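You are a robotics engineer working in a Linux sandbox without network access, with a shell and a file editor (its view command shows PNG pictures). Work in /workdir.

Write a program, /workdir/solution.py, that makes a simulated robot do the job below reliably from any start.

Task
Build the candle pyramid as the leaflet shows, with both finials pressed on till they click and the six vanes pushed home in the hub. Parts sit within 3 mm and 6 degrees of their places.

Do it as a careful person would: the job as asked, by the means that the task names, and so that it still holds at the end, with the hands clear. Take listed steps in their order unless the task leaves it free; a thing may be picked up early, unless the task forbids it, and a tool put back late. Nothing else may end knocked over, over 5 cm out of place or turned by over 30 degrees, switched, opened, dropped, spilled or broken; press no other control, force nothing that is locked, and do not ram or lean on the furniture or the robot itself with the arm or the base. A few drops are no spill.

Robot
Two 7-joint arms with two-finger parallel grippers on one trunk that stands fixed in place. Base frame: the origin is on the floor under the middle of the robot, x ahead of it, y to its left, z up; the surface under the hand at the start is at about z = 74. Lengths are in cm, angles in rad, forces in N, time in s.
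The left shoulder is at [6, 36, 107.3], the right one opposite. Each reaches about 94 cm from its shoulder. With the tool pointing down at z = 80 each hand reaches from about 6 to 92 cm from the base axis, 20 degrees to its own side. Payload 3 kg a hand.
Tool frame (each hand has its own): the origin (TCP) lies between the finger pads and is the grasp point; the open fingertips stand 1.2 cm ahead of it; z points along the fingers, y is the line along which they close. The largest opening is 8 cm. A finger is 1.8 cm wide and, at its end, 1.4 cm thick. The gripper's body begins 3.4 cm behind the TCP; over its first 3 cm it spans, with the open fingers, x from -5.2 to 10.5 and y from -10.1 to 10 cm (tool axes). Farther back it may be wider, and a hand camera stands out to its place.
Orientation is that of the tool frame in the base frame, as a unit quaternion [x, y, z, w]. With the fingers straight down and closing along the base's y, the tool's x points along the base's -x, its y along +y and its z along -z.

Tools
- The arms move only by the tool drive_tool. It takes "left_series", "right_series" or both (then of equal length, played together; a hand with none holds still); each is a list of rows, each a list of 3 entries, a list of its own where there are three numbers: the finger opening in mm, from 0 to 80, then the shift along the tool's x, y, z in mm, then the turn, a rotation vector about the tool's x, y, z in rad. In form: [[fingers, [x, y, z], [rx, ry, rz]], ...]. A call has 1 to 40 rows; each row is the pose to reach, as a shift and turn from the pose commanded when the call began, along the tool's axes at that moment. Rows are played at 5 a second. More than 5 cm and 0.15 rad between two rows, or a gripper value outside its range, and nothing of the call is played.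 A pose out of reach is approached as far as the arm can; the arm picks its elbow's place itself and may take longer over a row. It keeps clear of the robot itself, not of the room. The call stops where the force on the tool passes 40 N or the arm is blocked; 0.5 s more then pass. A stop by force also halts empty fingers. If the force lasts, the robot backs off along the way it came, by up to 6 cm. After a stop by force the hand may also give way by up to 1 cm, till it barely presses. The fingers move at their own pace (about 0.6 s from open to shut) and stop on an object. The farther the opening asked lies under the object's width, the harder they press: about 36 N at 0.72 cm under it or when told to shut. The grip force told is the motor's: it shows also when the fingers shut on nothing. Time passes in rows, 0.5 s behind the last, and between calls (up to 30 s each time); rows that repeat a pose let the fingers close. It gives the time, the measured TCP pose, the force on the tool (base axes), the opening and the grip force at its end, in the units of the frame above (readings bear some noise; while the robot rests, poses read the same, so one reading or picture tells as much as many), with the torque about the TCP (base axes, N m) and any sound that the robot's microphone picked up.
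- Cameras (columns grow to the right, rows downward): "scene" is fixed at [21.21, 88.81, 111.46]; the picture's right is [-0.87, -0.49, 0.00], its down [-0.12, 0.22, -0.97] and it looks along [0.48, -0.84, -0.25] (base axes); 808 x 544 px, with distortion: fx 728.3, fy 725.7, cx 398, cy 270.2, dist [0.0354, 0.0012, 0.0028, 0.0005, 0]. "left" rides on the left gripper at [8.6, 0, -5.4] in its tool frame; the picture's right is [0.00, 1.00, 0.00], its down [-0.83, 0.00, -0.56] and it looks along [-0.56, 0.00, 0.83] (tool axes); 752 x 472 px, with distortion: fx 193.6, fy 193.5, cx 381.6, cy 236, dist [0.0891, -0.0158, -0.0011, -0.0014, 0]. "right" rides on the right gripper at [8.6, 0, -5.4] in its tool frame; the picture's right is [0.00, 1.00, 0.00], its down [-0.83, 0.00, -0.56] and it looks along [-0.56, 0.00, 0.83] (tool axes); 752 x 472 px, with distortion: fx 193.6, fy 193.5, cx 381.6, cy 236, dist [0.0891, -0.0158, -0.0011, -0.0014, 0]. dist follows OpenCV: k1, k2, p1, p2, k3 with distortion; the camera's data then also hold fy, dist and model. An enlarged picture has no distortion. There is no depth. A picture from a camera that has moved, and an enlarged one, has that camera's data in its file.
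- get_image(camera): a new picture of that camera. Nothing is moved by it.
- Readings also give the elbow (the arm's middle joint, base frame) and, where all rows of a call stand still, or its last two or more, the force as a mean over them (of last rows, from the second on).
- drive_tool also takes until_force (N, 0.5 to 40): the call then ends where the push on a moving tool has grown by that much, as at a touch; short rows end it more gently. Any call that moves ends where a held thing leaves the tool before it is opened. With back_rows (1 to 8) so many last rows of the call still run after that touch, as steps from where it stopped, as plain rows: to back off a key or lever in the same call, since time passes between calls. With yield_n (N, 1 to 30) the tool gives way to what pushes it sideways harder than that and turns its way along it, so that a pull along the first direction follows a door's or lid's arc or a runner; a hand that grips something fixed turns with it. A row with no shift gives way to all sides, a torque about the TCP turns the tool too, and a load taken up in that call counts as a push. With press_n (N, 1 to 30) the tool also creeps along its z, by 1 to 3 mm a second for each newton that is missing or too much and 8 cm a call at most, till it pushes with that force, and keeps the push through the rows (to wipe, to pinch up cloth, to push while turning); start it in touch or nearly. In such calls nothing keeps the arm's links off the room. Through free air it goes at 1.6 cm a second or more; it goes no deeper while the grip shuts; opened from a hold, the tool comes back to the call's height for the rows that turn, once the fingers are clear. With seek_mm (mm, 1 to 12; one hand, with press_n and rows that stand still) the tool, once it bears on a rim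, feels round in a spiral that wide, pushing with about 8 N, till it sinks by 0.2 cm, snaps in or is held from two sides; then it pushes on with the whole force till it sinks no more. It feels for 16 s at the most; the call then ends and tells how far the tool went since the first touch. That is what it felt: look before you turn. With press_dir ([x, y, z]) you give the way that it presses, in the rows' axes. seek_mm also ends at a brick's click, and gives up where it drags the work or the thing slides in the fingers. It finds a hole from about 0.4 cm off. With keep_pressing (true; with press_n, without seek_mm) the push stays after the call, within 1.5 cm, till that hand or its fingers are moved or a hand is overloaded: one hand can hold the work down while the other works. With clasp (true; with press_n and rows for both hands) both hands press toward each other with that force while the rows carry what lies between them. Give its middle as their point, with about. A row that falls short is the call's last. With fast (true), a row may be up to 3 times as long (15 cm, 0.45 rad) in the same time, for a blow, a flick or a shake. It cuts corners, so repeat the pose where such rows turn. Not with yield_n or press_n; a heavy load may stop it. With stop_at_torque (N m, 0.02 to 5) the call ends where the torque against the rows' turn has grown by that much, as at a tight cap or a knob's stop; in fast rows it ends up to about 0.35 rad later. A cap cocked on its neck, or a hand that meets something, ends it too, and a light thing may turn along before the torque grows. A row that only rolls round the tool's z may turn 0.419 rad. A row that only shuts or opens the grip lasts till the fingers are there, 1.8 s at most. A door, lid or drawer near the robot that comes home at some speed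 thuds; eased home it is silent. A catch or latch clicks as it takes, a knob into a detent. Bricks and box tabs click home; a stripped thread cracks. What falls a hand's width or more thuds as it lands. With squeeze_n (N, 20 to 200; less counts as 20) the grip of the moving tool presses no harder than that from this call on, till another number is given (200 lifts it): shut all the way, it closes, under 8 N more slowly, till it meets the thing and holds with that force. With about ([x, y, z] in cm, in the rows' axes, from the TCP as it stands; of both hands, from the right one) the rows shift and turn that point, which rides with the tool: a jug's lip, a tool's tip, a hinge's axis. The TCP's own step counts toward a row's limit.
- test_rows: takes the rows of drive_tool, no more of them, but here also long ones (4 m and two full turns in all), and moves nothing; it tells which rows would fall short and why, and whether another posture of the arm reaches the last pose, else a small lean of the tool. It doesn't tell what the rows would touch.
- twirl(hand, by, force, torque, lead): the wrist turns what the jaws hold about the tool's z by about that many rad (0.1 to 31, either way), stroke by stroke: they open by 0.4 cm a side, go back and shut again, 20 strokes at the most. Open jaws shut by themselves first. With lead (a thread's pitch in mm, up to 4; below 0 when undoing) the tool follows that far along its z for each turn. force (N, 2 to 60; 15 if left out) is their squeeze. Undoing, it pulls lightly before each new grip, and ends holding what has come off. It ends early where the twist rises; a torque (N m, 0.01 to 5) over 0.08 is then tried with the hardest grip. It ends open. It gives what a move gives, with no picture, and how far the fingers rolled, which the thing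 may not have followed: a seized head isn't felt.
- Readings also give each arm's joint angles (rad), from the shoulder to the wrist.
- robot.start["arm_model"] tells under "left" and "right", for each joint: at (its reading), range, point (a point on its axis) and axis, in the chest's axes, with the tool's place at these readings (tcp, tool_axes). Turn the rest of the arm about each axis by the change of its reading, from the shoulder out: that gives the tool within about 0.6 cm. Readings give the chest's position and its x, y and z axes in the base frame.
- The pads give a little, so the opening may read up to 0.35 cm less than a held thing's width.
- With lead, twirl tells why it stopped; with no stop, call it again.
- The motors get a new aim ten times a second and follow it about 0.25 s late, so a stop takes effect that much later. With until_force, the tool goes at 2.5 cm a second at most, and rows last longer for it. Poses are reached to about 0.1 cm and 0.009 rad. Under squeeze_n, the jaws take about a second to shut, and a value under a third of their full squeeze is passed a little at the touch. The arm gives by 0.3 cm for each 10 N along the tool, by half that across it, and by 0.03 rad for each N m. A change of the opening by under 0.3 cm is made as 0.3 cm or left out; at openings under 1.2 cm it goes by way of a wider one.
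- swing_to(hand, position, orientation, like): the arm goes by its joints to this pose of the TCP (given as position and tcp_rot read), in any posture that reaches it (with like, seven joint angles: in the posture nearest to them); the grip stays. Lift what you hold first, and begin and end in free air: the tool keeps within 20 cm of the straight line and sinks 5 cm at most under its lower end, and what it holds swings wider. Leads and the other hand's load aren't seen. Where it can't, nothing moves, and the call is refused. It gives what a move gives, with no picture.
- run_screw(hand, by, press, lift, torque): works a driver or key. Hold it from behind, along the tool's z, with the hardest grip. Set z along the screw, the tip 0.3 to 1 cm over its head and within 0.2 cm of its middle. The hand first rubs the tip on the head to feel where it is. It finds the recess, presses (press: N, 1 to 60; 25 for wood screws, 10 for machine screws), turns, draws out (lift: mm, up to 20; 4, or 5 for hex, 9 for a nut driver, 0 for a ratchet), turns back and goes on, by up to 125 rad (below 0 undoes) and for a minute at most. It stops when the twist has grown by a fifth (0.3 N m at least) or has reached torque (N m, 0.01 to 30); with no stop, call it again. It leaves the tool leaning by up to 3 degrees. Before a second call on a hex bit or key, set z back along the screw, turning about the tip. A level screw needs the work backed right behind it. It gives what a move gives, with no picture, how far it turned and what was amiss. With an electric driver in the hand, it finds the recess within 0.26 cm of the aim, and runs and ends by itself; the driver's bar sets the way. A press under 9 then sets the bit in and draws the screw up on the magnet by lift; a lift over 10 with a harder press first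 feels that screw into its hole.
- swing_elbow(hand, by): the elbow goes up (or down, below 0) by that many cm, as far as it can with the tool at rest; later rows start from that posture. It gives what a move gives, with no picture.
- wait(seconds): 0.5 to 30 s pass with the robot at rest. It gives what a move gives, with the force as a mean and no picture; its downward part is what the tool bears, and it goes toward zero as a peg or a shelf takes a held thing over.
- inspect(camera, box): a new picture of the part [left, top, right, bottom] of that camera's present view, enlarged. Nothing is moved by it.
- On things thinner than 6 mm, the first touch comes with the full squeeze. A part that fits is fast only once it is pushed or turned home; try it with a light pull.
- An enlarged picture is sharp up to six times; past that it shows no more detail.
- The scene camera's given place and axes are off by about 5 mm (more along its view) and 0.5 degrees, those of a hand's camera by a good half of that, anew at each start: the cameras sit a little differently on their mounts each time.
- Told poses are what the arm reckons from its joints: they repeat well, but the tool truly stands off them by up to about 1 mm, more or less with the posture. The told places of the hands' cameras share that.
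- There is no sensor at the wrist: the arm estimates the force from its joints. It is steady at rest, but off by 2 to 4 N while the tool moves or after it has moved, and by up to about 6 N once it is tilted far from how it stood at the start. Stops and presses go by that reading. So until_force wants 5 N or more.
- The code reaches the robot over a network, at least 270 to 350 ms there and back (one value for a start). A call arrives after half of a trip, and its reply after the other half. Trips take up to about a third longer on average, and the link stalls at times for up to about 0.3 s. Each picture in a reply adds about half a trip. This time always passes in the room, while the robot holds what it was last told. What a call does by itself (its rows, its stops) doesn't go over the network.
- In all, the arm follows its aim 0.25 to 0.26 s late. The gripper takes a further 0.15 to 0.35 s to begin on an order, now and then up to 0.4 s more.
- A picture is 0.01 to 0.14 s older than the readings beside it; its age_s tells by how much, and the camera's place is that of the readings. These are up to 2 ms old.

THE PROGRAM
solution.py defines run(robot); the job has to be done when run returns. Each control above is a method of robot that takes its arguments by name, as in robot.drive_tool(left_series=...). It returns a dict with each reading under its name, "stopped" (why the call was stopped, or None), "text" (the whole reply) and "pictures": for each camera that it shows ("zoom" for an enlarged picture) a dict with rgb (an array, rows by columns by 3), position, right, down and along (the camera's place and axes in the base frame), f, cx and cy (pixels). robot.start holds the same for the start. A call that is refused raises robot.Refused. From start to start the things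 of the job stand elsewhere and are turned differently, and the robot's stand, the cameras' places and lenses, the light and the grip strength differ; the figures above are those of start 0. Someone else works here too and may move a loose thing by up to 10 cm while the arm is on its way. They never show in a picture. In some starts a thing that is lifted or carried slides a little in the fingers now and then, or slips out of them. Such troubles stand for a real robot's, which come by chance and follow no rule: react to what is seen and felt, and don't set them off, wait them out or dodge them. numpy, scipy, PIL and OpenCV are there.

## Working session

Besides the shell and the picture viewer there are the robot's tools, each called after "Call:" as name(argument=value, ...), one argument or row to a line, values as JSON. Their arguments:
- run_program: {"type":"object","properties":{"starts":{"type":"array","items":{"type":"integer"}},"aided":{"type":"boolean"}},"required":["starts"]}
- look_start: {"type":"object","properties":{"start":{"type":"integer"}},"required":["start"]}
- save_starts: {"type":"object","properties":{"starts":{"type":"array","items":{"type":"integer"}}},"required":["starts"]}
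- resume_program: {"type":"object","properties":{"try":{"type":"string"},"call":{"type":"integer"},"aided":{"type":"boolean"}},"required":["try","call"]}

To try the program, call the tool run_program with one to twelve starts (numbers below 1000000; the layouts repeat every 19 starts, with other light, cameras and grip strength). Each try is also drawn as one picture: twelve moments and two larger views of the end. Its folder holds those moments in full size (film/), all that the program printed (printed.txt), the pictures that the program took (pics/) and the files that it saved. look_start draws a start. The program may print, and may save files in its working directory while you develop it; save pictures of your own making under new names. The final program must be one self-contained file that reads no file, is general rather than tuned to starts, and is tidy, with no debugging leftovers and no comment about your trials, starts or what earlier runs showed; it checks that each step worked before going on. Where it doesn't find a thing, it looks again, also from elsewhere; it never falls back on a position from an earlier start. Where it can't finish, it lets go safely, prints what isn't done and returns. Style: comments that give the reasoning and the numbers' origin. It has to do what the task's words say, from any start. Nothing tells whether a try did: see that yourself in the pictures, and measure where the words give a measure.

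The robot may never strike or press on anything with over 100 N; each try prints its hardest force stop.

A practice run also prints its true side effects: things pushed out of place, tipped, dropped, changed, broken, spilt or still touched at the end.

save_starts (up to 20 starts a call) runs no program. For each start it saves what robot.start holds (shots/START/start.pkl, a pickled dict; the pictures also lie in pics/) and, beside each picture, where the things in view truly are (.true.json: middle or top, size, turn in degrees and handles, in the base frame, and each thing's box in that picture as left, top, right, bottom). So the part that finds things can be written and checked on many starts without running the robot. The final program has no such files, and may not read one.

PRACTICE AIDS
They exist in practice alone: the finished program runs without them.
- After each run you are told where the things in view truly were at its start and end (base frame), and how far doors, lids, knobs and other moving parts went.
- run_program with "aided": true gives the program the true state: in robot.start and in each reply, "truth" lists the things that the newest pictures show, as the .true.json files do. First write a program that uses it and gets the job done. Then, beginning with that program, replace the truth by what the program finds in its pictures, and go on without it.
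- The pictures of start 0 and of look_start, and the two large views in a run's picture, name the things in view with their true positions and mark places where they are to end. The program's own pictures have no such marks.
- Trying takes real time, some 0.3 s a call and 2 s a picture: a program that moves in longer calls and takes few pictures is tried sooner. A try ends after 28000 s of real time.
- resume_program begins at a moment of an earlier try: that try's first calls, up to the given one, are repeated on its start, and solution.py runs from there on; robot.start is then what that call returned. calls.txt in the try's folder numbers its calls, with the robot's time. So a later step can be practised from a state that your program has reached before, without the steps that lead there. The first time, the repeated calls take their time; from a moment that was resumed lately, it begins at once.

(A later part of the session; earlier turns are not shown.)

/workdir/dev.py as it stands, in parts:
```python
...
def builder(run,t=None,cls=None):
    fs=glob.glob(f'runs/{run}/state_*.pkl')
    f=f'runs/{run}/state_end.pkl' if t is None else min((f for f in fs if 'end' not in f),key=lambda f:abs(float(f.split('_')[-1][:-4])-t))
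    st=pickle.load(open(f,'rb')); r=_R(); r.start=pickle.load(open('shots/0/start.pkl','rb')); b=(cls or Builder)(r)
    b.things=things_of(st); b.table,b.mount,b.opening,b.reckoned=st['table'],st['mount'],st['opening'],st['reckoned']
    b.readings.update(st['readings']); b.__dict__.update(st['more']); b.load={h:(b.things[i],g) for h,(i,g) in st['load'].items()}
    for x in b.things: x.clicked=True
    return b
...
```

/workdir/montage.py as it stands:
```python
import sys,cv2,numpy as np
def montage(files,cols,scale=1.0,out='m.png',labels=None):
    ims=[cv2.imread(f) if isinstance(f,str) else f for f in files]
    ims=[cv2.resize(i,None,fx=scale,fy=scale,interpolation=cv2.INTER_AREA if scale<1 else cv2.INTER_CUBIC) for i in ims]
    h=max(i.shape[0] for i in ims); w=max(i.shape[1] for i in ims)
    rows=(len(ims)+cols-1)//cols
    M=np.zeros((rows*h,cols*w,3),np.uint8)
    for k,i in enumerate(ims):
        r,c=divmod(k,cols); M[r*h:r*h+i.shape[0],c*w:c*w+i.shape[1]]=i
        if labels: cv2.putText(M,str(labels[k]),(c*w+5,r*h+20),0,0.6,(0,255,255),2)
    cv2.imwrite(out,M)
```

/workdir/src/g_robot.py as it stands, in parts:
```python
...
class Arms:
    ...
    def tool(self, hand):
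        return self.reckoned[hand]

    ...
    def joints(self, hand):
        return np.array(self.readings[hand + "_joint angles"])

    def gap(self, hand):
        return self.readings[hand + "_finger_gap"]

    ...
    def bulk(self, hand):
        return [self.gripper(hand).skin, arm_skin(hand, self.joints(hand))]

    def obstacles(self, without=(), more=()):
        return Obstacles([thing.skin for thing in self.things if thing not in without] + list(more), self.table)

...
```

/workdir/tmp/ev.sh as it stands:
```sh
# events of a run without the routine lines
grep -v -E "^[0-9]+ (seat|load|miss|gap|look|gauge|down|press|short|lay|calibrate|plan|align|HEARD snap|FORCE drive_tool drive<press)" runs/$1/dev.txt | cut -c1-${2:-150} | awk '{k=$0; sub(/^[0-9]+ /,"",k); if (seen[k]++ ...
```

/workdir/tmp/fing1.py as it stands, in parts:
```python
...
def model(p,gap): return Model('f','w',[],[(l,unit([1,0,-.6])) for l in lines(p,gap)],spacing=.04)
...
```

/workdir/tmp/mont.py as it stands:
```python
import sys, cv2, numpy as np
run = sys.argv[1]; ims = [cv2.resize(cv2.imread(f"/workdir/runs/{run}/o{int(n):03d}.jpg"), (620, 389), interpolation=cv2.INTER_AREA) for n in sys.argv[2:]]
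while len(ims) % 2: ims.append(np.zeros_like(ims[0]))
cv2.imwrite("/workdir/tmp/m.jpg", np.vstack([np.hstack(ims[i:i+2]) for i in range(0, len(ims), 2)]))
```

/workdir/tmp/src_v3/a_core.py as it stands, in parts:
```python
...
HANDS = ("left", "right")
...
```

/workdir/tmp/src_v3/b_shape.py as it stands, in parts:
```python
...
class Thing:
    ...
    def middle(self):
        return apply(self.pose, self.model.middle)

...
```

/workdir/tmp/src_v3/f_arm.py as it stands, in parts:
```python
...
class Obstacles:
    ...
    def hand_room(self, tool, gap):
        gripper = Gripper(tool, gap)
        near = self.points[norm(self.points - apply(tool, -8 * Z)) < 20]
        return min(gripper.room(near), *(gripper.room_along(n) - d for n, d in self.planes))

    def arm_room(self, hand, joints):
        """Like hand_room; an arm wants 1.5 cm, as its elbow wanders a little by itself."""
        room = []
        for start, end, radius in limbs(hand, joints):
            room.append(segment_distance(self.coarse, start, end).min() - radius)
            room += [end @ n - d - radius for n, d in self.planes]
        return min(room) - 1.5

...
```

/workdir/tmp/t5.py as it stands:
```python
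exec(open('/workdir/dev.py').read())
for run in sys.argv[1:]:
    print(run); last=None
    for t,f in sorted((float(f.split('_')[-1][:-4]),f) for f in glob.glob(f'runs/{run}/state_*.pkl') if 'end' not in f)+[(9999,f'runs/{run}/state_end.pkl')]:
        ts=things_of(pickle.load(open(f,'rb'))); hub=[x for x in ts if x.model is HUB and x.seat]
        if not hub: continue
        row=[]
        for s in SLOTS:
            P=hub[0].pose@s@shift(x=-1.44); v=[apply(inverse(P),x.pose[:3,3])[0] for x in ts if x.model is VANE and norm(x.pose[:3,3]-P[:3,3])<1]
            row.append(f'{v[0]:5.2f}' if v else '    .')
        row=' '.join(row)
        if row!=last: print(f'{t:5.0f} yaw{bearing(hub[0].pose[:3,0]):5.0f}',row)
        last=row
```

Call:
run_program(
  starts=[10,11,12,13,14,15,16,17,18,19],
)

```text
start 10: the program ran to its end; ended at 1434 s after 493 calls; force stops 0; side effects: none; picture: runs/023_start10/film.png
truly, at the start (base frame, cm): candle pyramid base middle [65.4, 5.3, 75.9], turned -95.0 degrees; pyramid turntable middle [80.1, 25.7, 81.9], turned 141.0 degrees; little green tree middle [68.3, 33.8, 75.0], turned 65.0 degrees; little green tree middle [51.4, 0.9, 76.8], turned -137.0 degrees; little green tree middle [80.5, 15.5, 76.8], turned 10.0 degrees; red candle middle [56.4, 38.0, 77.7], turned -90.0 degrees; red candle middle [56.4, 33.0, 77.7], turned -90.0 degrees; red candle middle [56.4, 28.0, 77.7], turned -90.0 degrees; red candle middle [56.4, 23.0, 77.7], turned -90.0 degrees; pale pyramid post middle [73.5, 35.0, 82.5], turned -90.0 degrees; pale pyramid post middle [73.5, 40.0, 82.5], turned -90.0 degrees; pyramid crossbar middle [73.3, -32.1, 74.7], turned 162.0 degrees; fan hub middle [77.9, -11.3, 75.2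], turned -83.0 degrees; fan vane middle [58.6, -12.2, 75.4], turned 6.0 degrees; fan vane middle [58.8, -17.6, 75.4], turned 4.0 degrees; fan vane middle [58.3, -23.0, 75.4], turned 0.0 degrees
truly, at the end (base frame, cm): candle pyramid base middle [38.0, -8.0, 75.9], turned -120.0 degrees; pyramid turntable middle [38.0, -8.0, 83.6], turned 10.0 degrees; little green tree middle [33.6, -1.9, 77.4], turned 55.0 degrees; little green tree middle [38.6, -11.3, 80.2], turned -127.0 degrees; little green tree middle [40.5, -5.9, 80.2], turned -150.0 degrees; red candle middle [56.4, 38.0, 77.7], turned -90.0 degrees; red candle middle [56.4, 33.0, 77.7], turned -90.0 degrees; red candle middle [56.4, 28.0, 77.7], turned -90.0 degrees; red candle middle [56.4, 23.0, 77.7], turned -90.0 degrees; pale pyramid post middle [73.5, 35.0, 82.5], turned -90.0 degrees; pale pyramid post middle [73.5, 40.0, 82.5], turned -90.0 degrees; pyramid crossbar middle [73.3, -32.1, 74.7], turned 162.0 degrees; fan hub middle [77.9, -11.3, 75.2], turned -83.0 degrees; fan vane middle [58.6, -12.2, 75.4], turned 6.0 degrees; fan vane middle [58.8, -17.6, 75.4], turned 4.0 degrees; fan vane middle [58.3, -23.0, 75.4], turned 0.0 degrees
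Setback: not all the parts have been found
Setback: the tree does not go in
Setback: the tree does not go in
Setback: the right hand fell short: stopped in row 3 (right hand): the force on the tool changed by as much as was asked; the commanded pose now lies on the row's line, as far along as the tool got
Setback: the right arm has no free way to [32. -1. 83.]
Setback: the right arm has no free way to [32. -1. 83.]
Setback: the right hand fell short: stopped in row 2 (right hand): the force on the tool changed by as much as was asked; the commanded pose now lies on the row's line, as far along as the tool got
Setback: the right arm has no free way to [31. -0. 82.]
Setback: the right arm has no free way to [31. -0. 82.]
Not done: 1 x tree, 4 x candle, 2 x post, 1 x crossbar, 2 x finial, 1 x hub, 6 x vane

start 11: the program ran to its end; ended at 1151 s after 637 calls; force stops 0; side effects: none; picture: runs/023_start11/film.png
truly, at the start (base frame, cm): candle pyramid base middle [64.5, -0.9, 75.9], turned -6.0 degrees; pyramid turntable middle [88.2, 16.5, 82.3], turned -87.0 degrees; little green tree middle [69.4, 38.0, 76.8], turned 95.0 degrees; little green tree middle [54.1, 19.2, 76.8], turned 93.0 degrees; little green tree middle [83.9, 26.8, 76.8], turned 136.0 degrees; red candle middle [61.4, 33.0, 77.7], turned -90.0 degrees; red candle middle [61.4, 28.0, 77.7], turned -90.0 degrees; red candle middle [61.4, 23.0, 77.7], turned -90.0 degrees; red candle middle [61.4, 18.0, 77.7], turned -90.0 degrees; pale pyramid post middle [78.5, 30.0, 82.5], turned -90.0 degrees; pale pyramid post middle [78.5, 35.0, 82.5], turned -90.0 degrees; pyramid crossbar middle [75.9, -42.6, 74.7], turned 99.0 degrees; fan hub middle [75.5, -17.2, 75.2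], turned -119.0 degrees; fan vane middle [63.3, -18.0, 75.4], turned 0.0 degrees; fan vane middle [63.3, -23.0, 75.4], turned 0.0 degrees; fan vane middle [63.3, -28.0, 75.4], turned 0.0 degrees
truly, at the end (base frame, cm): candle pyramid base middle [49.9, 1.3, 75.9], turned -2.0 degrees; pyramid turntable middle [49.9, 1.3, 83.6], turned 171.0 degrees; little green tree middle [52.5, -0.8, 80.2], turned -104.0 degrees; little green tree middle [46.8, 0.1, 80.2], turned -144.0 degrees; little green tree middle [50.4, 4.5, 80.2], turned -82.0 degrees; red candle middle [54.5, -4.6, 79.3], turned -132.0 degrees; red candle middle [45.0, -4.2, 79.3], turned 49.0 degrees; red candle middle [45.3, 7.1, 79.3], turned 10.0 degrees; red candle middle [54.8, 6.8, 79.3], turned -91.0 degrees; pale pyramid post middle [56.9, 1.1, 82.1], turned -93.0 degrees; pale pyramid post middle [42.9, 1.5, 82.1], turned -114.0 degrees; pyramid crossbar middle [49.9, 1.3, 87.6], turned 178.0 degrees; fan hub middle [49.9, 1.3, 91.8], turned 120.0 degrees; fan vane middle [46.9, -3.6, 92.1], turned -122.0 degrees; fan vane middle [52.7, -3.8, 92.1], turned -62.0 degrees; fan vane middle [55.7, 1.1, 92.1], turned -2.0 degrees
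The pyramid is built.

start 12: the program ran to its end; ended at 637 s after 248 calls; force stops 0; side effects: none; picture: runs/023_start12/film.png
truly, at the start (base frame, cm): candle pyramid base middle [65.1, -5.2, 75.9], turned -52.0 degrees; pyramid turntable middle [49.0, 21.2, 82.3], turned 2.0 degrees; little green tree middle [57.8, 41.2, 75.0], turned -16.0 degrees; little green tree middle [78.0, 25.3, 76.8], turned 90.0 degrees; little green tree middle [81.5, 15.3, 76.8], turned -105.0 degrees; red candle middle [56.4, 28.0, 77.7], turned -90.0 degrees; red candle middle [56.4, 23.0, 77.7], turned -90.0 degrees; red candle middle [56.4, 18.0, 77.7], turned -90.0 degrees; red candle middle [56.4, 13.0, 77.7], turned -90.0 degrees; pale pyramid post middle [73.5, 25.0, 82.5], turned -90.0 degrees; pale pyramid post middle [73.5, 30.0, 82.5], turned -90.0 degrees; pyramid crossbar middle [72.8, -47.7, 74.7], turned 54.0 degrees; fan hub middle [73.6, -23.6, 75.2], turned -78.0 degrees; fan vane middle [58.3, -23.0, 75.4], turned 0.0 degrees; fan vane middle [58.3, -28.0, 75.4], turned 0.0 degrees; fan vane middle [58.5, -33.0, 75.4], turned -5.0 degrees
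truly, at the end (base frame, cm): candle pyramid base middle [45.6, -4.3, 75.9], turned 21.0 degrees; pyramid turntable middle [45.6, -4.3, 83.6], turned 105.0 degrees; little green tree middle [44.8, -2.7, 79.1], turned 155.0 degrees; little green tree middle [41.0, -4.9, 79.0], turned 150.0 degrees; little green tree middle [50.4, -3.8, 79.0], turned 133.0 degrees; red candle middle [56.4, 28.0, 77.7], turned -90.0 degrees; red candle middle [56.4, 23.0, 77.7], turned -90.0 degrees; red candle middle [56.4, 18.0, 77.7], turned -90.0 degrees; red candle middle [56.4, 13.0, 77.7], turned -97.0 degrees; pale pyramid post middle [73.5, 25.0, 82.5], turned -90.0 degrees; pale pyramid post middle [73.5, 30.0, 82.5], turned -90.0 degrees; pyramid crossbar middle [72.8, -47.7, 74.7], turned 54.0 degrees; fan hub middle [73.6, -23.6, 75.2], turned -78.0 degrees; fan vane middle [58.3, -23.0, 75.4], turned 0.0 degrees; fan vane middle [58.3, -28.0, 75.4], turned 0.0 degrees; fan vane middle [58.5, -33.0, 75.4], turned -5.0 degrees
Setback: not all the parts have been found
Setback: no hand can look at the pyramid
Setback: the right arm has no free way to [ 36. -38. 130.]
Setback: the right arm has no free way to [ 36. -38. 130.]
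Setback: the right arm has no free way to [ 36. -38. 130.]
Setback: the right arm has no free way to [ 36. -38. 130.]
Setback: the right arm has no free way to [ 36. -38. 130.]
The right hand could not withdraw: the right arm has no free way to [ 36. -38. 130.]
Not done: 1 x tree, 4 x candle, 2 x post, 1 x crossbar, 2 x finial, 1 x hub, 6 x vane

start 13: the program ran to its end; ended at 1125 s after 576 calls; force stops 0; side effects: none; picture: runs/023_start13/film.png
truly, at the start (base frame, cm): candle pyramid base middle [50.6, 0.3, 75.9], turned -179.0 degrees; pyramid turntable middle [77.6, 14.6, 82.3], turned -169.0 degrees; little green tree middle [62.0, 28.4, 76.8], turned 112.0 degrees; little green tree middle [65.1, 12.6, 76.8], turned -47.0 degrees; little green tree middle [64.8, 41.0, 76.8], turned -102.0 degrees; red candle middle [51.4, 33.0, 77.7], turned -90.0 degrees; red candle middle [51.4, 28.0, 77.7], turned -90.0 degrees; red candle middle [51.4, 23.0, 77.7], turned -90.0 degrees; red candle middle [51.4, 18.0, 77.7], turned -90.0 degrees; pale pyramid post middle [68.5, 30.0, 82.5], turned -90.0 degrees; pale pyramid post middle [68.5, 35.0, 82.5], turned -90.0 degrees; pyramid crossbar middle [67.2, -48.9, 74.7], turned -85.0 degrees; fan hub middle [69.6, -19.4, 75.2], turned -105.0 degrees; fan vane middle [53.3, -18.0, 75.4], turned 0.0 degrees; fan vane middle [53.3, -23.0, 75.4], turned 0.0 degrees; fan vane middle [53.3, -28.0, 75.4], turned 0.0 degrees
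truly, at the end (base frame, cm): candle pyramid base middle [45.0, -1.0, 75.9], turned -101.0 degrees; pyramid turntable middle [45.1, -1.0, 83.6], turned 20.0 degrees; little green tree middle [46.2, -4.1, 80.2], turned -78.0 degrees; little green tree middle [41.8, -0.4, 80.2], turned 2.0 degrees; little green tree middle [47.2, 1.5, 80.2], turned 86.0 degrees; red candle middle [51.5, 2.6, 79.3], turned -131.0 degrees; red candle middle [49.7, -6.7, 79.3], turned 128.0 degrees; red candle middle [38.6, -4.7, 79.3], turned -151.0 degrees; red candle middle [40.4, 4.7, 79.3], turned 68.0 degrees; pale pyramid post middle [46.3, 5.9, 82.2], turned -91.0 degrees; pale pyramid post middle [43.7, -7.9, 82.2], turned -49.0 degrees; pyramid crossbar middle [45.0, -1.0, 87.6], turned 79.0 degrees; fan hub middle [45.0, -1.0, 91.8], turned 78.0 degrees; fan vane middle [39.5, -2.7, 92.0], turned -164.0 degrees; fan vane middle [43.7, -6.6, 92.1], turned -104.0 degrees; fan vane middle [49.2, -5.0, 92.1], turned -44.0 degrees
The pyramid is built.

start 14: the program ran to its end; ended at 1162 s after 555 calls; force stops 1, the hardest at 42 N; side effects: pyramid vane is still touched; picture: runs/023_start14/film.png
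truly, at the start (base frame, cm): candle pyramid base middle [69.4, 9.4, 75.9], turned -94.0 degrees; pyramid turntable middle [87.6, 36.7, 82.3], turned 113.0 degrees; little green tree middle [53.8, 8.7, 76.8], turned 98.0 degrees; little green tree middle [85.1, 6.1, 76.8], turned 92.0 degrees; little green tree middle [55.7, 16.4, 76.8], turned 155.0 degrees; red candle middle [61.4, 38.0, 77.7], turned -90.0 degrees; red candle middle [61.4, 33.0, 77.7], turned -90.0 degrees; red candle middle [61.4, 28.0, 77.7], turned -90.0 degrees; red candle middle [61.4, 23.0, 77.7], turned -90.0 degrees; pale pyramid post middle [78.5, 35.0, 82.5], turned -90.0 degrees; pale pyramid post middle [78.5, 40.0, 82.5], turned -90.0 degrees; pyramid crossbar middle [78.7, -41.8, 74.7], turned 0.0 degrees; fan hub middle [80.8, -18.9, 75.2], turned -97.0 degrees; fan vane middle [63.3, -13.0, 75.4], turned 0.0 degrees; fan vane middle [63.3, -18.0, 75.4], turned 0.0 degrees; fan vane middle [63.3, -23.0, 75.4], turned 0.0 degrees
truly, at the end (base frame, cm): candle pyramid base middle [36.6, -6.8, 75.9], turned 25.0 degrees; pyramid turntable middle [36.7, -6.8, 83.6], turned 151.0 degrees; little green tree middle [38.3, -3.9, 80.2], turned 59.0 degrees; little green tree middle [38.4, -9.6, 80.2], turned -168.0 degrees; little green tree middle [33.4, -6.8, 80.2], turned -4.0 degrees; red candle middle [29.9, -3.7, 79.3], turned -104.0 degrees; red candle middle [38.6, 0.4, 79.3], turned 114.0 degrees; red candle middle [43.4, -9.9, 79.3], turned 114.0 degrees; red candle middle [34.8, -13.9, 79.3], turned 54.0 degrees; pale pyramid post middle [30.3, -9.7, 82.2], turned -148.0 degrees; pale pyramid post middle [43.0, -3.8, 82.2], turned -115.0 degrees; pyramid crossbar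 middle [36.7, -6.8, 87.6], turned -155.0 degrees; fan hub middle [36.6, -6.8, 91.8], turned 41.0 degrees; fan vane middle [35.7, -1.1, 91.8], turned 99.0 degrees; fan vane middle [30.9, -4.6, 91.5], turned 158.0 degrees; fan vane middle [36.8, -38.0, 129.0], turned 180.0 degrees
Setback: the hub is not where it was
Setback: the right arm has no free way to [ 28. -13.  94.]
Traceback (most recent call last):
  File "solution.py", line 2340, in run
    try: _run(robot)
         ~~~~^^^^^^^
  File "solution.py", line 2272, in run
    done = builder.build()
  File "solution.py", line 2247, in build
    self.survey()
    ~~~~~~~~~~~^^
  File "solution.py", line 1650, in survey
    self.track(part, votes.showing(part))
    ~~~~~~~~~~^^^^^^^^^^^^^^^^^^^^^^^^^^^
  File "solution.py", line 1665, in track
    if fit(seen, views, looseness(base), 0.6, self.screens(base)) < 0.6:
       ~~~^^^^^^^^^^^^^^^^^^^^^^^^^^^^^^^^^^^^^^^^^^^^^^^^^^^^^^^
  File "solution.py", line 450, in fit
    clarity = np.concatenate([m[3] for m in matches])
ValueError: need at least one array to concatenate

start 15: the program ran to its end; ended at 1220 s after 633 calls; force stops 1, the hardest at 44 N; side effects: none; picture: runs/023_start15/film.png
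truly, at the start (base frame, cm): candle pyramid base middle [37.7, 1.1, 75.9], turned -8.0 degrees; pyramid turntable middle [71.5, 23.8, 83.5], turned 167.0 degrees; little green tree middle [61.5, 5.6, 76.8], turned -87.0 degrees; little green tree middle [72.2, 47.5, 76.8], turned -78.0 degrees; little green tree middle [69.9, 7.2, 76.8], turned -1.0 degrees; red candle middle [51.4, 38.0, 77.7], turned -90.0 degrees; red candle middle [51.4, 33.0, 77.7], turned -90.0 degrees; red candle middle [51.4, 28.0, 77.7], turned -90.0 degrees; red candle middle [51.4, 23.0, 77.7], turned -90.0 degrees; pale pyramid post middle [68.5, 35.0, 82.5], turned -90.0 degrees; pale pyramid post middle [68.5, 40.0, 82.5], turned -90.0 degrees; pyramid crossbar middle [70.1, -39.5, 74.7], turned 103.0 degrees; fan hub middle [66.2, -6.6, 75.2], turned -85.0 degrees; fan vane middle [53.3, -13.0, 75.4], turned 0.0 degrees; fan vane middle [53.3, -18.0, 75.4], turned 0.0 degrees; fan vane middle [53.3, -23.0, 75.4], turned 0.0 degrees
truly, at the end (base frame, cm): candle pyramid base middle [37.7, 1.1, 75.9], turned -9.0 degrees; pyramid turntable middle [37.7, 1.1, 83.6], turned 52.0 degrees; little green tree middle [34.6, -0.1, 80.2], turned -5.0 degrees; little green tree middle [38.1, 4.4, 80.2], turned -158.0 degrees; little green tree middle [40.3, -0.9, 80.2], turned -160.0 degrees; red candle middle [41.6, -5.2, 79.3], turned -18.0 degrees; red candle middle [32.2, -3.8, 79.3], turned 127.0 degrees; red candle middle [33.8, 7.4, 79.3], turned -158.0 degrees; red candle middle [43.3, 6.0, 79.3], turned -137.0 degrees; pale pyramid post middle [44.6, 0.1, 82.2], turned -22.0 degrees; pale pyramid post middle [30.8, 2.2, 82.2], turned -38.0 degrees; pyramid crossbar middle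 [37.7, 1.1, 87.6], turned 171.0 degrees; fan hub middle [37.7, 1.1, 91.8], turned 169.0 degrees; fan vane middle [33.9, -3.2, 92.1], turned -132.0 degrees; fan vane middle [39.5, -4.4, 92.1], turned -73.0 degrees; fan vane middle [43.3, -0.1, 92.1], turned -13.0 degrees
Setback: the left hand fell short: stopped in row 1 (left hand): the force on the tool passed its limit at 44 N (the readings are from after the stop); the commanded pose is now the measured one
The pyramid is built.

start 16: the program ran to its end; ended at 1275 s after 614 calls; force stops 0; side effects: none; picture: runs/023_start16/film.png
truly, at the start (base frame, cm): candle pyramid base middle [45.5, 4.4, 75.9], turned -56.0 degrees; pyramid turntable middle [74.7, 20.5, 82.0], turned 86.0 degrees; little green tree middle [47.4, 23.1, 76.8], turned -23.0 degrees; little green tree middle [80.4, 24.5, 76.8], turned 48.0 degrees; little green tree middle [42.8, 32.1, 76.8], turned 122.0 degrees; red candle middle [51.4, 38.0, 77.7], turned -90.0 degrees; red candle middle [51.4, 33.0, 77.7], turned -90.0 degrees; red candle middle [51.4, 28.0, 77.7], turned -90.0 degrees; red candle middle [51.4, 23.0, 77.7], turned -90.0 degrees; pale pyramid post middle [68.5, 35.0, 82.5], turned -90.0 degrees; pale pyramid post middle [68.5, 40.0, 82.5], turned -90.0 degrees; pyramid crossbar middle [71.6, -26.9, 74.7], turned -84.0 degrees; fan hub middle [63.7, -14.9, 75.2], turned -97.0 degrees; fan vane middle [53.3, -13.0, 75.4], turned 0.0 degrees; fan vane middle [53.3, -18.0, 75.4], turned 0.0 degrees; fan vane middle [53.3, -23.0, 75.4], turned 0.0 degrees
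truly, at the end (base frame, cm): candle pyramid base middle [45.6, 4.4, 75.9], turned -56.0 degrees; pyramid turntable middle [45.6, 4.4, 83.6], turned 122.0 degrees; little green tree middle [48.4, 6.2, 80.2], turned -169.0 degrees; little green tree middle [45.7, 1.1, 80.2], turned 79.0 degrees; little green tree middle [42.7, 5.9, 80.2], turned -64.0 degrees; red candle middle [43.5, -2.7, 79.3], turned 13.0 degrees; red candle middle [38.2, 5.3, 79.3], turned 113.0 degrees; red candle middle [47.6, 11.5, 79.3], turned -150.0 degrees; red candle middle [52.9, 3.6, 79.3], turned 112.0 degrees; pale pyramid post middle [49.5, -1.4, 82.2], turned -143.0 degrees; pale pyramid post middle [41.7, 10.2, 82.2], turned -144.0 degrees; pyramid crossbar middle [45.6, 4.4, 87.6], turned 124.0 degrees; fan hub middle [45.6, 4.4, 91.8], turned 2.0 degrees; fan vane middle [42.6, 9.4, 92.0], turned 120.0 degrees; fan vane middle [39.8, 4.4, 92.1], turned 180.0 degrees; fan vane middle [42.7, -0.6, 92.1], turned -120.0 degrees
Setback: no hand can bring a crossbar to its place
A finial was pressed with 30 N, but no click was heard.
The pyramid is built.

start 17: the program ran to its end; ended at 1103 s after 582 calls; force stops 0; side effects: none; picture: runs/023_start17/film.png
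truly, at the start (base frame, cm): candle pyramid base middle [59.5, 0.6, 75.9], turned 98.0 degrees; pyramid turntable middle [50.0, 47.7, 81.8], turned 175.0 degrees; little green tree middle [61.0, 16.1, 76.8], turned 143.0 degrees; little green tree middle [66.0, 38.6, 76.8], turned 149.0 degrees; little green tree middle [80.5, 7.3, 76.8], turned 94.0 degrees; red candle middle [56.4, 38.0, 77.7], turned -90.0 degrees; red candle middle [56.4, 33.0, 77.7], turned -90.0 degrees; red candle middle [56.4, 28.0, 77.7], turned -90.0 degrees; red candle middle [56.4, 23.0, 77.7], turned -90.0 degrees; pale pyramid post middle [73.5, 35.0, 82.5], turned -90.0 degrees; pale pyramid post middle [73.5, 40.0, 82.5], turned -90.0 degrees; pyramid crossbar middle [73.2, -40.9, 74.7], turned -97.0 degrees; fan hub middle [72.3, -17.9, 75.2], turned -84.0 degrees; fan vane middle [58.3, -13.0, 75.4], turned 0.0 degrees; fan vane middle [58.3, -18.0, 75.4], turned 0.0 degrees; fan vane middle [58.3, -23.0, 75.4], turned 0.0 degrees
truly, at the end (base frame, cm): candle pyramid base middle [47.0, 2.8, 75.9], turned 80.0 degrees; pyramid turntable middle [47.0, 2.8, 83.6], turned -158.0 degrees; little green tree middle [50.2, 2.4, 80.2], turned 16.0 degrees; little green tree middle [44.9, 0.2, 80.2], turned 120.0 degrees; little green tree middle [45.7, 5.9, 80.2], turned 86.0 degrees; red candle middle [40.6, -0.9, 79.3], turned -72.0 degrees; red candle middle [42.3, 8.5, 79.3], turned -170.0 degrees; red candle middle [53.4, 6.5, 79.3], turned -151.0 degrees; red candle middle [51.7, -2.9, 79.3], turned 108.0 degrees; pale pyramid post middle [45.7, -4.1, 82.2], turned -171.0 degrees; pale pyramid post middle [48.2, 9.7, 82.2], turned -171.0 degrees; pyramid crossbar middle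 [46.9, 2.9, 87.6], turned 80.0 degrees; fan hub middle [47.0, 2.8, 91.8], turned 79.0 degrees; fan vane middle [42.7, 6.7, 92.1], turned 137.0 degrees; fan vane middle [41.5, 1.1, 92.1], turned -163.0 degrees; fan vane middle [45.7, -2.8, 92.1], turned -103.0 degrees
The pyramid is built.

start 18: the program ran to its end; ended at 1069 s after 584 calls; force stops 0; side effects: none; picture: runs/023_start18/film.png
truly, at the start (base frame, cm): candle pyramid base middle [58.8, 4.9, 75.9], turned -174.0 degrees; pyramid turntable middle [63.6, 26.8, 81.8], turned 79.0 degrees; little green tree middle [63.4, 46.9, 76.8], turned -95.0 degrees; little green tree middle [44.5, 38.3, 76.8], turned -2.0 degrees; little green tree middle [75.0, 34.3, 76.8], turned -120.0 degrees; red candle middle [51.4, 38.0, 77.7], turned -90.0 degrees; red candle middle [51.4, 33.0, 77.7], turned -90.0 degrees; red candle middle [51.4, 28.0, 77.7], turned -90.0 degrees; red candle middle [51.4, 23.0, 77.7], turned -90.0 degrees; pale pyramid post middle [68.5, 35.0, 82.5], turned -90.0 degrees; pale pyramid post middle [68.5, 40.0, 82.5], turned -90.0 degrees; pyramid crossbar middle [71.2, -32.7, 74.7], turned -103.0 degrees; fan hub middle [64.0, -13.9, 75.2], turned -102.0 degrees; fan vane middle [53.3, -13.0, 75.4], turned 0.0 degrees; fan vane middle [53.3, -18.0, 75.4], turned 0.0 degrees; fan vane middle [53.3, -23.0, 75.4], turned 0.0 degrees
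truly, at the end (base frame, cm): candle pyramid base middle [45.2, 5.0, 75.9], turned -120.0 degrees; pyramid turntable middle [45.2, 5.0, 83.6], turned -118.0 degrees; little green tree middle [48.0, 6.7, 80.2], turned 157.0 degrees; little green tree middle [42.3, 6.5, 80.2], turned 90.0 degrees; little green tree middle [45.3, 1.7, 80.2], turned -75.0 degrees; red candle middle [52.5, 6.3, 79.3], turned -52.0 degrees; red candle middle [47.8, -2.0, 79.3], turned 69.0 degrees; red candle middle [37.9, 3.7, 79.3], turned -51.0 degrees; red candle middle [42.6, 11.9, 79.3], turned 11.0 degrees; pale pyramid post middle [48.7, 11.1, 82.2], turned -170.0 degrees; pale pyramid post middle [41.7, -1.1, 82.2], turned 131.0 degrees; pyramid crossbar middle [45.2, 5.0, 87.6], turned -120.0 degrees; fan hub middle [45.2, 5.0, 91.8], turned -64.0 degrees; fan vane middle [48.6, 9.8, 92.0], turned 54.0 degrees; fan vane middle [42.8, 10.2, 92.1], turned 114.0 degrees; fan vane middle [39.5, 5.5, 92.1], turned 174.0 degrees
The pyramid is built.

start 19: the program ran to its end; ended at 1402 s after 676 calls; force stops 0; side effects: none; picture: runs/023_start19/film.png
truly, at the start (base frame, cm): candle pyramid base middle [73.0, -0.6, 75.9], turned 95.0 degrees; pyramid turntable middle [75.3, 44.9, 82.3], turned -111.0 degrees; little green tree middle [61.3, 9.0, 75.0], turned 130.0 degrees; little green tree middle [88.6, 4.0, 76.8], turned 38.0 degrees; little green tree middle [89.9, 17.3, 76.8], turned 99.0 degrees; red candle middle [61.4, 33.0, 77.7], turned -90.0 degrees; red candle middle [61.4, 28.0, 77.7], turned -90.0 degrees; red candle middle [61.4, 23.0, 77.7], turned -90.0 degrees; red candle middle [61.4, 18.0, 77.7], turned -90.0 degrees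; pale pyramid post middle [78.5, 30.0, 82.5], turned -90.0 degrees; pale pyramid post middle [78.5, 35.0, 82.5], turned -90.0 degrees; pyramid crossbar middle [83.1, -23.9, 74.7], turned 81.0 degrees; fan hub middle [73.5, -24.3, 75.2], turned -92.0 degrees; fan vane middle [63.6, -17.0, 75.4], turned -6.0 degrees; fan vane middle [63.3, -23.0, 75.4], turned 0.0 degrees; fan vane middle [63.6, -27.8, 75.4], turned -5.0 degrees
truly, at the end (base frame, cm): candle pyramid base middle [44.0, 9.1, 75.9], turned 41.0 degrees; pyramid turntable middle [44.0, 9.0, 83.6], turned 101.0 degrees; little green tree middle [41.9, 11.5, 80.2], turned 0.0 degrees; little green tree middle [42.9, 5.9, 80.2], turned 103.0 degrees; little green tree middle [47.3, 9.6, 80.2], turned 0.0 degrees; red candle middle [36.7, 10.2, 79.3], turned 130.0 degrees; red candle middle [43.9, 16.4, 79.3], turned 29.0 degrees; red candle middle [51.3, 7.9, 79.3], turned -109.0 degrees; red candle middle [44.1, 1.7, 79.3], turned 72.0 degrees; pale pyramid post middle [38.7, 4.5, 82.2], turned 150.0 degrees; pale pyramid post middle [49.3, 13.6, 82.1], turned 110.0 degrees; pyramid crossbar middle [44.0, 9.0, 87.6], turned -139.0 degrees; fan hub middle [44.0, 9.1, 91.8], turned 96.0 degrees; fan vane middle [39.3, 5.8, 92.1], turned -146.0 degrees; fan vane middle [44.5, 3.3, 92.1], turned -86.0 degrees; fan vane middle [49.2, 6.6, 92.1], turned -26.0 degrees
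Setback: the tree does not go in
The pyramid is built.
```

```bash
cd /workdir; for s in 10 12 14; do echo "== $s"; bash tmp/ev.sh 023_start$s 165 | head -22; done
```

```text
== 10
106 survey []
145 creep [0.01 0.  ] 2.20
309 STOP drive_tool drive<push_in<insert<bring<carry stopped in row 4 (right hand): the force on the tool changed by as much as  [-1.  2. -1.] [-3. -1.  1.]
354 SETBACK not all the parts have been found
476 STOP drive_tool drive<aim<insert<bring<carry stopped in row 3 (left hand): the force on the tool changed by as much as w [-1.  2.  0.] [ 0. -2.  1.]
478 STOP drive_tool drive<push_in<insert<bring<carry stopped in row 6 (left hand): the force on the tool changed by as much as w [ 0.  3. -1.] [ 1. -2.  1.]
506 STOP drive_tool drive<push_in<insert<bring<carry stopped in row 5 (left hand): the force on the tool changed by as much as w [0. 2. 1.] [ 0. -3.  1.]
532 STOP drive_tool drive<push_in<insert<bring<carry stopped in row 5 (left hand): the force on the tool changed by as much as w [-2.  2.  2.] [-1. -1.  2.]
552 SETBACK the tree does not go in
608 STOP drive_tool drive<push_in<insert<bring<step stopped in row 5 (left hand): the force on the tool changed by as much as w [-0.  2.  1.] [-0. -1.  1.]
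648 STOP drive_tool drive<push_in<insert<bring<step stopped in row 6 (left hand): the force on the tool changed by as much as w [-0.  1. -0.] [ 1. -3.  1.]
686 STOP drive_tool drive<push_in<insert<bring<step stopped in row 5 (left hand): the force on the tool changed by as much as w [-1.  3.  1.] [ 0. -1.  2.]
935 STOP drive_tool drive<move<close_on<take<carry stopped in row 3 (right hand): the force on the tool changed by as much as  [-2.  1. -0.] [-0. -2.  2.]
939 SETBACK the right hand fell short: stopped in row 3 (right hand): the force on the tool changed by as much as was asked; the commanded pose now lies on the row's
1037 SETBACK the right arm has no free way to [32. -1. 83.]
1236 STOP drive_tool drive<move<close_on<take<carry stopped in row 2 (right hand): the force on the tool changed by as much as  [-1.  2.  0.] [ 1. -2.  3.]
1239 SETBACK the right hand fell short: stopped in row 2 (right hand): the force on the tool changed by as much as was asked; the commanded pose now lies on the row'
1335 SETBACK the right arm has no free way to [31. -0. 82.]
1434 end 2211.99 864.78
== 12
123 survey []
238 STOP drive_tool drive<push_in<insert<bring<carry stopped in row 5 (left hand): the force on the tool changed by as much as w [ 1. -1.  4.] [-1.  0.  0.]
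333 STOP drive_tool drive<push_in<insert<bring<carry stopped in row 6 (left hand): the force on the tool changed by as much as w [-0. -0. -1.] [-1.  2. -1.]
380 SETBACK not all the parts have been found
637 SETBACK no hand can look at the pyramid
637 SETBACK the right arm has no free way to [ 36. -38. 130.]
637 end 1082.75 251.17
== 14
157 survey []
169 seek base [69.42  9.33 76.22] [65.35  4.   76.2 ]
956 REFUSED swing_to it found no way there; nothing moved
966 SETBACK the hub is not where it was
1124 SETBACK the right arm has no free way to [ 28. -13.  94.]
1161 end 1777.57 264.91
```

```bash
cd /workdir; for s in 11 13 15 16 17 18 19; do echo "== $s"; bash tmp/ev.sh 023_start$s 150 | head -9; done; python3 tmp/t5.py 023_start1{1,3,5,6,7,8,9} | grep -E "^023|9999"
```

```text
== 11
125 survey []
695 REFUSED swing_to it found no way there; nothing moved
1151 end 1714.69 161.20
== 13
119 survey []
887 REFUSED swing_to it found no way there; nothing moved
1125 end 1755.78 243.75
== 15
188 survey []
200 FORCE drive_tool drive<move<close_on<take<carry None [ 1.  1. 21.] [0. 1. 0.]
201 STOP drive_tool drive<move<close_on<take<carry stopped in row 1 (left hand): the force on the tool passed its limit at 44  [1. 0. 4.] [1. 1. 1.]
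204 SETBACK the left hand fell short: stopped in row 1 (left hand): the force on the tool passed its limit at 44 N (the readings are from after the st
281 creep [-0.01  0.  ] 2.00
857 STOP drive_tool drive<push_in<insert<bring<carry stopped in row 6 (right hand): the force on the tool changed by as much as  [-0. -1.  0.] [ 1. -0
940 REFUSED swing_to it found no way there; nothing moved
1220 end 1709.35 203.04
== 16
130 survey []
148 creep [-0.02 -0.01] 2.10
621 SETBACK no hand can bring a crossbar to its place
983 REFUSED swing_to it found no way there; nothing moved
1275 end 1989.60 312.92
== 17
101 survey []
145 seek turntable [49.25 47.99 82.22] [44.18 50.02 81.51]
153 creep [-0.06  0.02] 1.90
810 REFUSED swing_to it found no way there; nothing moved
1103 end 1783.60 215.24
== 18
109 survey []
152 creep [-0.01 -0.01] 2.00
636 seek finial [ 40.92 -10.75  74.95] [ 31.25 -10.51  75.01]
836 REFUSED swing_to it found no way there; nothing moved
1069 end 1620.00 183.88
== 19
147 survey []
293 STOP drive_tool drive<push_in<insert<bring<carry stopped in row 5 (right hand): the force on the tool changed by as much as  [1. 1. 1.] [ 0. -2.  
365 SETBACK the tree does not go in
722 STOP drive_tool drive<push_in<insert<bring<carry stopped in row 7 (left hand): the force on the tool changed by as much as w [ 1.  1. -1.] [-1. -1
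980 STOP drive_tool drive<push_in<insert<bring<carry stopped in row 6 (right hand): the force on the tool changed by as much as  [ 1.  1. -1.] [ 1. -2
1090 REFUSED swing_to it found no way there; nothing moved
1402 end 2073.94 308.91
023_start11
 9999 yaw -120 -0.01 -0.02 -0.11  0.03 -0.02 -0.02
023_start13
 9999 yaw -162  0.02  0.00  0.01  0.03 -0.03  0.04
023_start15
 9999 yaw -131 -0.01 -0.01 -0.24  0.02  0.04  0.01
023_start16
 9999 yaw  122  0.02  0.00 -0.02 -0.05 -0.39  0.03
023_start17
 9999 yaw  138 -0.02 -0.02 -0.03 -0.04 -0.13  0.01
023_start18
 9999 yaw   56  0.13 -0.03 -0.03  0.11 -0.03 -0.02
023_start19
 9999 yaw -145 -0.03 -0.04 -0.08 -0.06 -0.01 -0.02
```

```bash
cd /workdir; awk '$1>=160 && $1<=480' runs/023_start10/dev.txt | grep -v -E "seat|STOP" | cut -c1-118 | awk '/plan tree/{f=1} f' | head -64
```

```text
175 plan tree [68.3 33.7 74.9] 9.5 cpu50 left [0.86 0.   2.15] pitch 120  -> [41. 18.]
217 look #21 tree 0.82 [ 0.07  0.01 -0.04] [0.1 0.1 0.4]
222 gap 2.17 2.34 37.30
224 load #22 tree 0.86 [ 0.05 -0.    0.06] [ 0.2  0.1 -0.4]
247 load #23 tree 0.87 [-0.01  0.    0.  ] [-0.   0.1  0. ]
262 lay None [-1.  2.  2.] [ 1. -2.  0.]
265 look #24 tree 0.86 [ 0.64  0.25 -0.11] [-0.7  0.9 -5.2]
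265 plan tree [42.4 16.1 75. ] 12.3 cpu79 right [0.89 0.   3.73] pitch 75  
282 look #25 tree 0.94 [-0.15  0.09  0.09] [0.6 0.3 0. ]
287 gap 1.68 1.90 37.20
288 load #26 tree 0.89 [ 0.06 -0.01 -0.02] [-0.1  0.4 -0.4]
300 load #28 tree 0.93 [ 0.01 -0.   -0.  ] [0.  0.2 0. ]
300 miss [-2.08 -2.08 -1.54] [ -0.  -0. -50.]
304 load #30 tree 0.90 [ 0.01 -0.   -0.  ] [-0.  0. -0.]
304 miss [-0.08 -0.02 -0.03] [-0.1 -0.1 -2.5]
305 load #32 tree 0.93 [ 0.01 -0.   -0.01] [-0.  0. -0.]
305 miss [-0.09 -0.03 -0.05] [0.2 0.3 0.1]
307 load #34 tree 0.91 [ 0.01  0.   -0.  ] [-0.  0. -0.]
307 miss [ 0.06 -0.02 -0.01] [-0.1 -0.1 -0.1]
309 down 0.78 stopped in row 4 (right hand): the force on the tool changed by as much as  [-1.  2. -1.] [-3. -1.  1.]
327 press 8 {'seek_mm': 3} None [ 1.  2. -1.] [-3.  1.  4.] the right tool went since the first touch: [0.21, 0.1, -0.
327 short 0.40
330 press 28 {} None [ 1.  2. -0.] [ 3.  8. 27.]
331 short -0.05
335 gauge #36 tree 0.38 [0.04 0.09 0.37] [2.3 3.2 0. ]
354 gauge #38 turntable 0.86 [0.   0.01 0.05] [-0.   0.1  0.4]
354 gauge #39 tree 0.27 [-0.05  0.07 -0.12] [1.6 0.  0. ]
354 SETBACK not all the parts have been found
418 gauge #41 turntable 0.86 [0.   0.   0.05] [-0.1  0.1  0.3]
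418 gauge #42 tree 0.30 [-0.04  0.04 -0.15] [ 1.6 -0.2 -0. ]
418 gauge #43 tree 0.17 [ 0.02  0.01 -0.19] [-0.9  0.6 -0. ]
418 gauge #44 tree 0.25 [ 0.1  -0.04 -0.  ] [-1.6 -1.4  0. ]
429 look #45 tree 0.80 [-0.07  0.08  0.15] [-0.7  0.4  0.4]
429 survey []
429 plan tree [51.4  0.9 76.8] 5.0 cpu116 left [-0.06  0.05  4.79] pitch 15  
458 look #46 tree 0.93 [ 0.02 -0.02 -0.01] [-0.1 -0.  -0. ]
464 gap 1.26 1.40 36.70
465 load #47 tree 0.96 [-0.05  0.01  0.03] [0.1 0.4 0. ]
473 load #49 tree 0.95 [-0.01 -0.    0.01] [0.1 0.2 0. ]
473 miss [-0.01  0.1  -1.84] [ 0.1  0.2 -0.3]
478 down 1.36 stopped in row 6 (left hand): the force on the tool changed by as much as w [ 0.  3. -1.] [ 1. -2.  1.]
```

```bash
cd /workdir; grep -E "seat #(27|29|31|33|35|48) " runs/023_start10/dev.txt | cut -c1-110; grep -E "seat #" runs/023_start10/dev.txt | head -12 | tail -7 | cut -c1-100; python3 tmp/mont.py 023_start10 27 33 36 48
```

```text
300 seat #27 turntable 0.96 [-0.17  0.09  0.12] [  0.1   0.2 -50.2]
304 seat #29 turntable 0.83 [0.06 0.02 0.01] [-0.  -0.1 -2.1]
305 seat #31 turntable 0.83 [ 0.01 -0.02  0.  ] [ 0.  -0.  -0.1]
307 seat #33 turntable 0.84 [-0.02  0.   -0.  ] [-0.   0.  -0.1]
335 seat #35 turntable 0.70 [-0.01  0.02  0.01] [ 0.  -0.   0.6]
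473 seat #48 turntable 0.84 [ 0.08  0.02 -0.2 ] [ 0.1  0.1 -0.3]
304 seat #29 turntable 0.83 [0.06 0.02 0.01] [-0.  -0.1 -2.1]
305 seat #31 turntable 0.83 [ 0.01 -0.02  0.  ] [ 0.  -0.  -0.1]
307 seat #33 turntable 0.84 [-0.02  0.   -0.  ] [-0.   0.  -0.1]
335 seat #35 turntable 0.70 [-0.01  0.02  0.01] [ 0.  -0.   0.6]
354 seat #37 base 0.84 [-0.08  0.    0.07] [-0.1 -0.  -0.1]
418 seat #40 base 0.88 [0.   0.03 0.04] [-0.   0.1  0.1]
473 seat #48 turntable 0.84 [ 0.08  0.02 -0.2 ] [ 0.1  0.1 -0.3]
```

View /workdir/tmp/m.jpg

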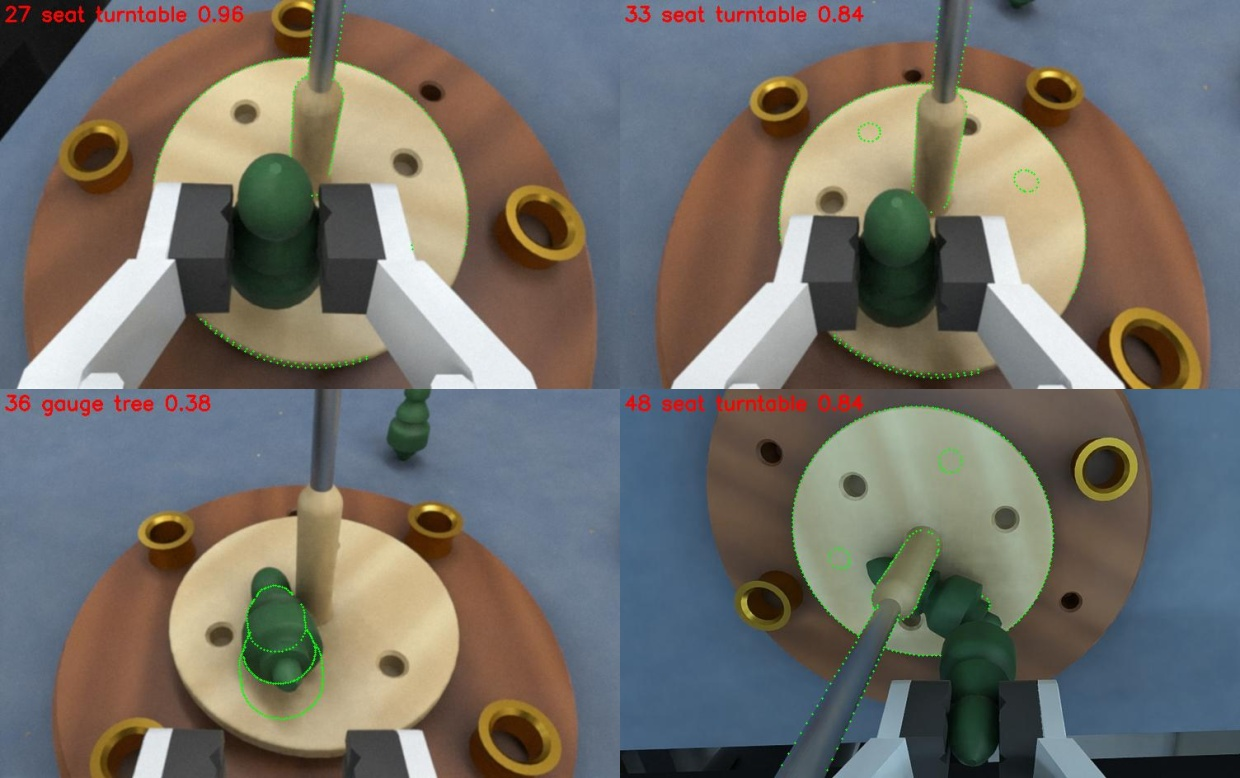

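```bash
cd /workdir; export OMP_NUM_THREADS=1; for s in 11 12 13 14 15 16 17 18 19; do grep -E "seat #[0-9]+ (turntable|hub)" runs/023_start$s/dev.txt | tr -d '[]' | awk -v s=$s '($NF>8||$NF<-8){print s": "$0}' | cut -c1-90; done; awk '$1>=560' runs/023_start12/dev.txt | cut -c1-130 | head -12; tail -8 runs/023_start12/calls.txt; cat > tmp/q.py <<'E'
exec(open('/workdir/dev.py').read())
b = builder('023_start12', None, Sim)
for h in HANDS: print(h, b.tool(h)[:3,3], b.tool(h)[:3,2], b.joints(h), b.gap(h))
ob = b.obstacles([], b.bulk('left'))
print(ob.hand_room(b.tool('right'), b.gap('right')), ob.arm_room('right', b.joints('right')), b.obstacles().arm_room('right', b.joints('right')))
for t in b.things: print(t.model.name, t.middle.round(), end='; ')
E
python3 tmp/q.py
```

```text
11: 1019 seat #253 hub 0.95  1.2   1.12 -0.01  -1.8  -2.  -15.2
11: 1039 seat #271 hub 0.98  1.34  0.89 -0.04  -2.2   0.3 -15.7
12: 231 seat #24 turntable 0.92 0.11 0.08 0.06  0.3 -0.3 29.4
12: 597 seat #63 turntable 0.77  0.03  0.01 -0.01   0.1  -0.1 -59.6
12: 601 seat #65 turntable 0.80 -0.02  0.01  0.03  -0.    0.  -58.4
12: 605 seat #67 turntable 0.82 -0.    0.03 -0.02   0.1   0.1 -59.9
12: 637 seat #75 turntable 0.60  0.77 -0.43 -0.01 -0.  -0.1  8.6
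14: 1016 seat #187 hub 0.96 -0.09  0.02 -0.01  -0.1   0.  -13.5
19: 283 seat #24 turntable 0.95  0.08  0.13 -0.04  -0.2  -0.4 -54.2
19: 314 seat #32 turntable 0.94 -0.01  0.02 -0.01  -0.   -0.2 -46.9
19: 335 seat #46 turntable 0.90  0.01 -0.   -0.01  -0.1  -0.2 -32.6
19: 414 seat #62 turntable 0.90  0.   0.1 -0.1 -0.1  0.4 43.5
567 look #59 tree 0.87 [ 0.02 -0.09  0.08] [ 0.3 -0.4 -0. ]
572 gap 1.68 1.90 35.50
574 load #60 tree 0.93 [0.   0.01 0.02] [ 0.8 -0.1  0.2]
583 seat #61 turntable 0.71 [ 0.01 -0.04 -0.06] [-0.1 -0.   1.5]
583 load #62 tree 0.86 [-0.04 -0.01  0.03] [0.  0.2 0. ]
583 miss [ 0.02 -0.18 -1.68] [-0.3  0.3  1.6]
597 seat #63 turntable 0.77 [ 0.03  0.01 -0.01] [  0.1  -0.1 -59.6]
597 load #64 tree 0.85 [-0.  0.  0.] [-0.   0.3 -0. ]
597 miss [ 2.5   2.14 -0.12] [ -0.3   0.4 -59.3]
601 seat #65 turntable 0.80 [-0.02  0.01  0.03] [ -0.    0.  -58.4]
601 load #66 tree 0.89 [-0.01  0.    0.01] [0.  0.2 0. ]
601 miss [ 2.53  2.2  -0.01] [ -0.    0.2 -58.7]
241 612.0 s inspect
242 613.3 s drive_tool
243 614.3 s drive_tool
244 631.9 s drive_tool
245 633.1 s drive_tool
246 635.1 s drive_tool
247 636.6 s drive_tool
248 636.9 s inspect
left [ 35.97  37.95 130.04] [-0.002 -0.    -1.   ] [-0.045 -0.738 -0.012  2.142 -0.009  1.74  -0.054] 2.07
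right [40.891 -4.789 84.928] [ 0.189  0.179 -0.965] [ 2.161  0.709 -1.25   2.513  1.485  0.579  2.046] 2.49
1.1544313092423346 9.122796501690875 9.122796501690875
leaflet [ 98. -32.  87.]; base [45. -4. 76.]; candle [56. 13. 78.]; candle [56. 23. 78.]; candle [56. 28. 78.]; candle [56. 18. 78.]; tree [44. -7. 80.]; tree [44. -2. 80.]; crossbar [ 73. -48.  75.]; hub [ 74. -24.  76.]; post [74. 30. 83.]; post [74. 25. 83.]; candle rack [59. 21. 75.]; post rack [73. 22. 75.]; turntable [46. -4. 84.]; vane [ 58. -48.  75.]; vane [ 58. -23.  75.]; vane [ 59. -33.  75.]; vane [ 58. -28.  75.]; vane [ 58. -38.  75.]; vane [ 59. -43.  75.]; vane rails [ 59. -38.  75.]; finial [ 43. -21.  75.]; finial [ 67. -29.  75.]; tree [44. -6. 79.]; 
```

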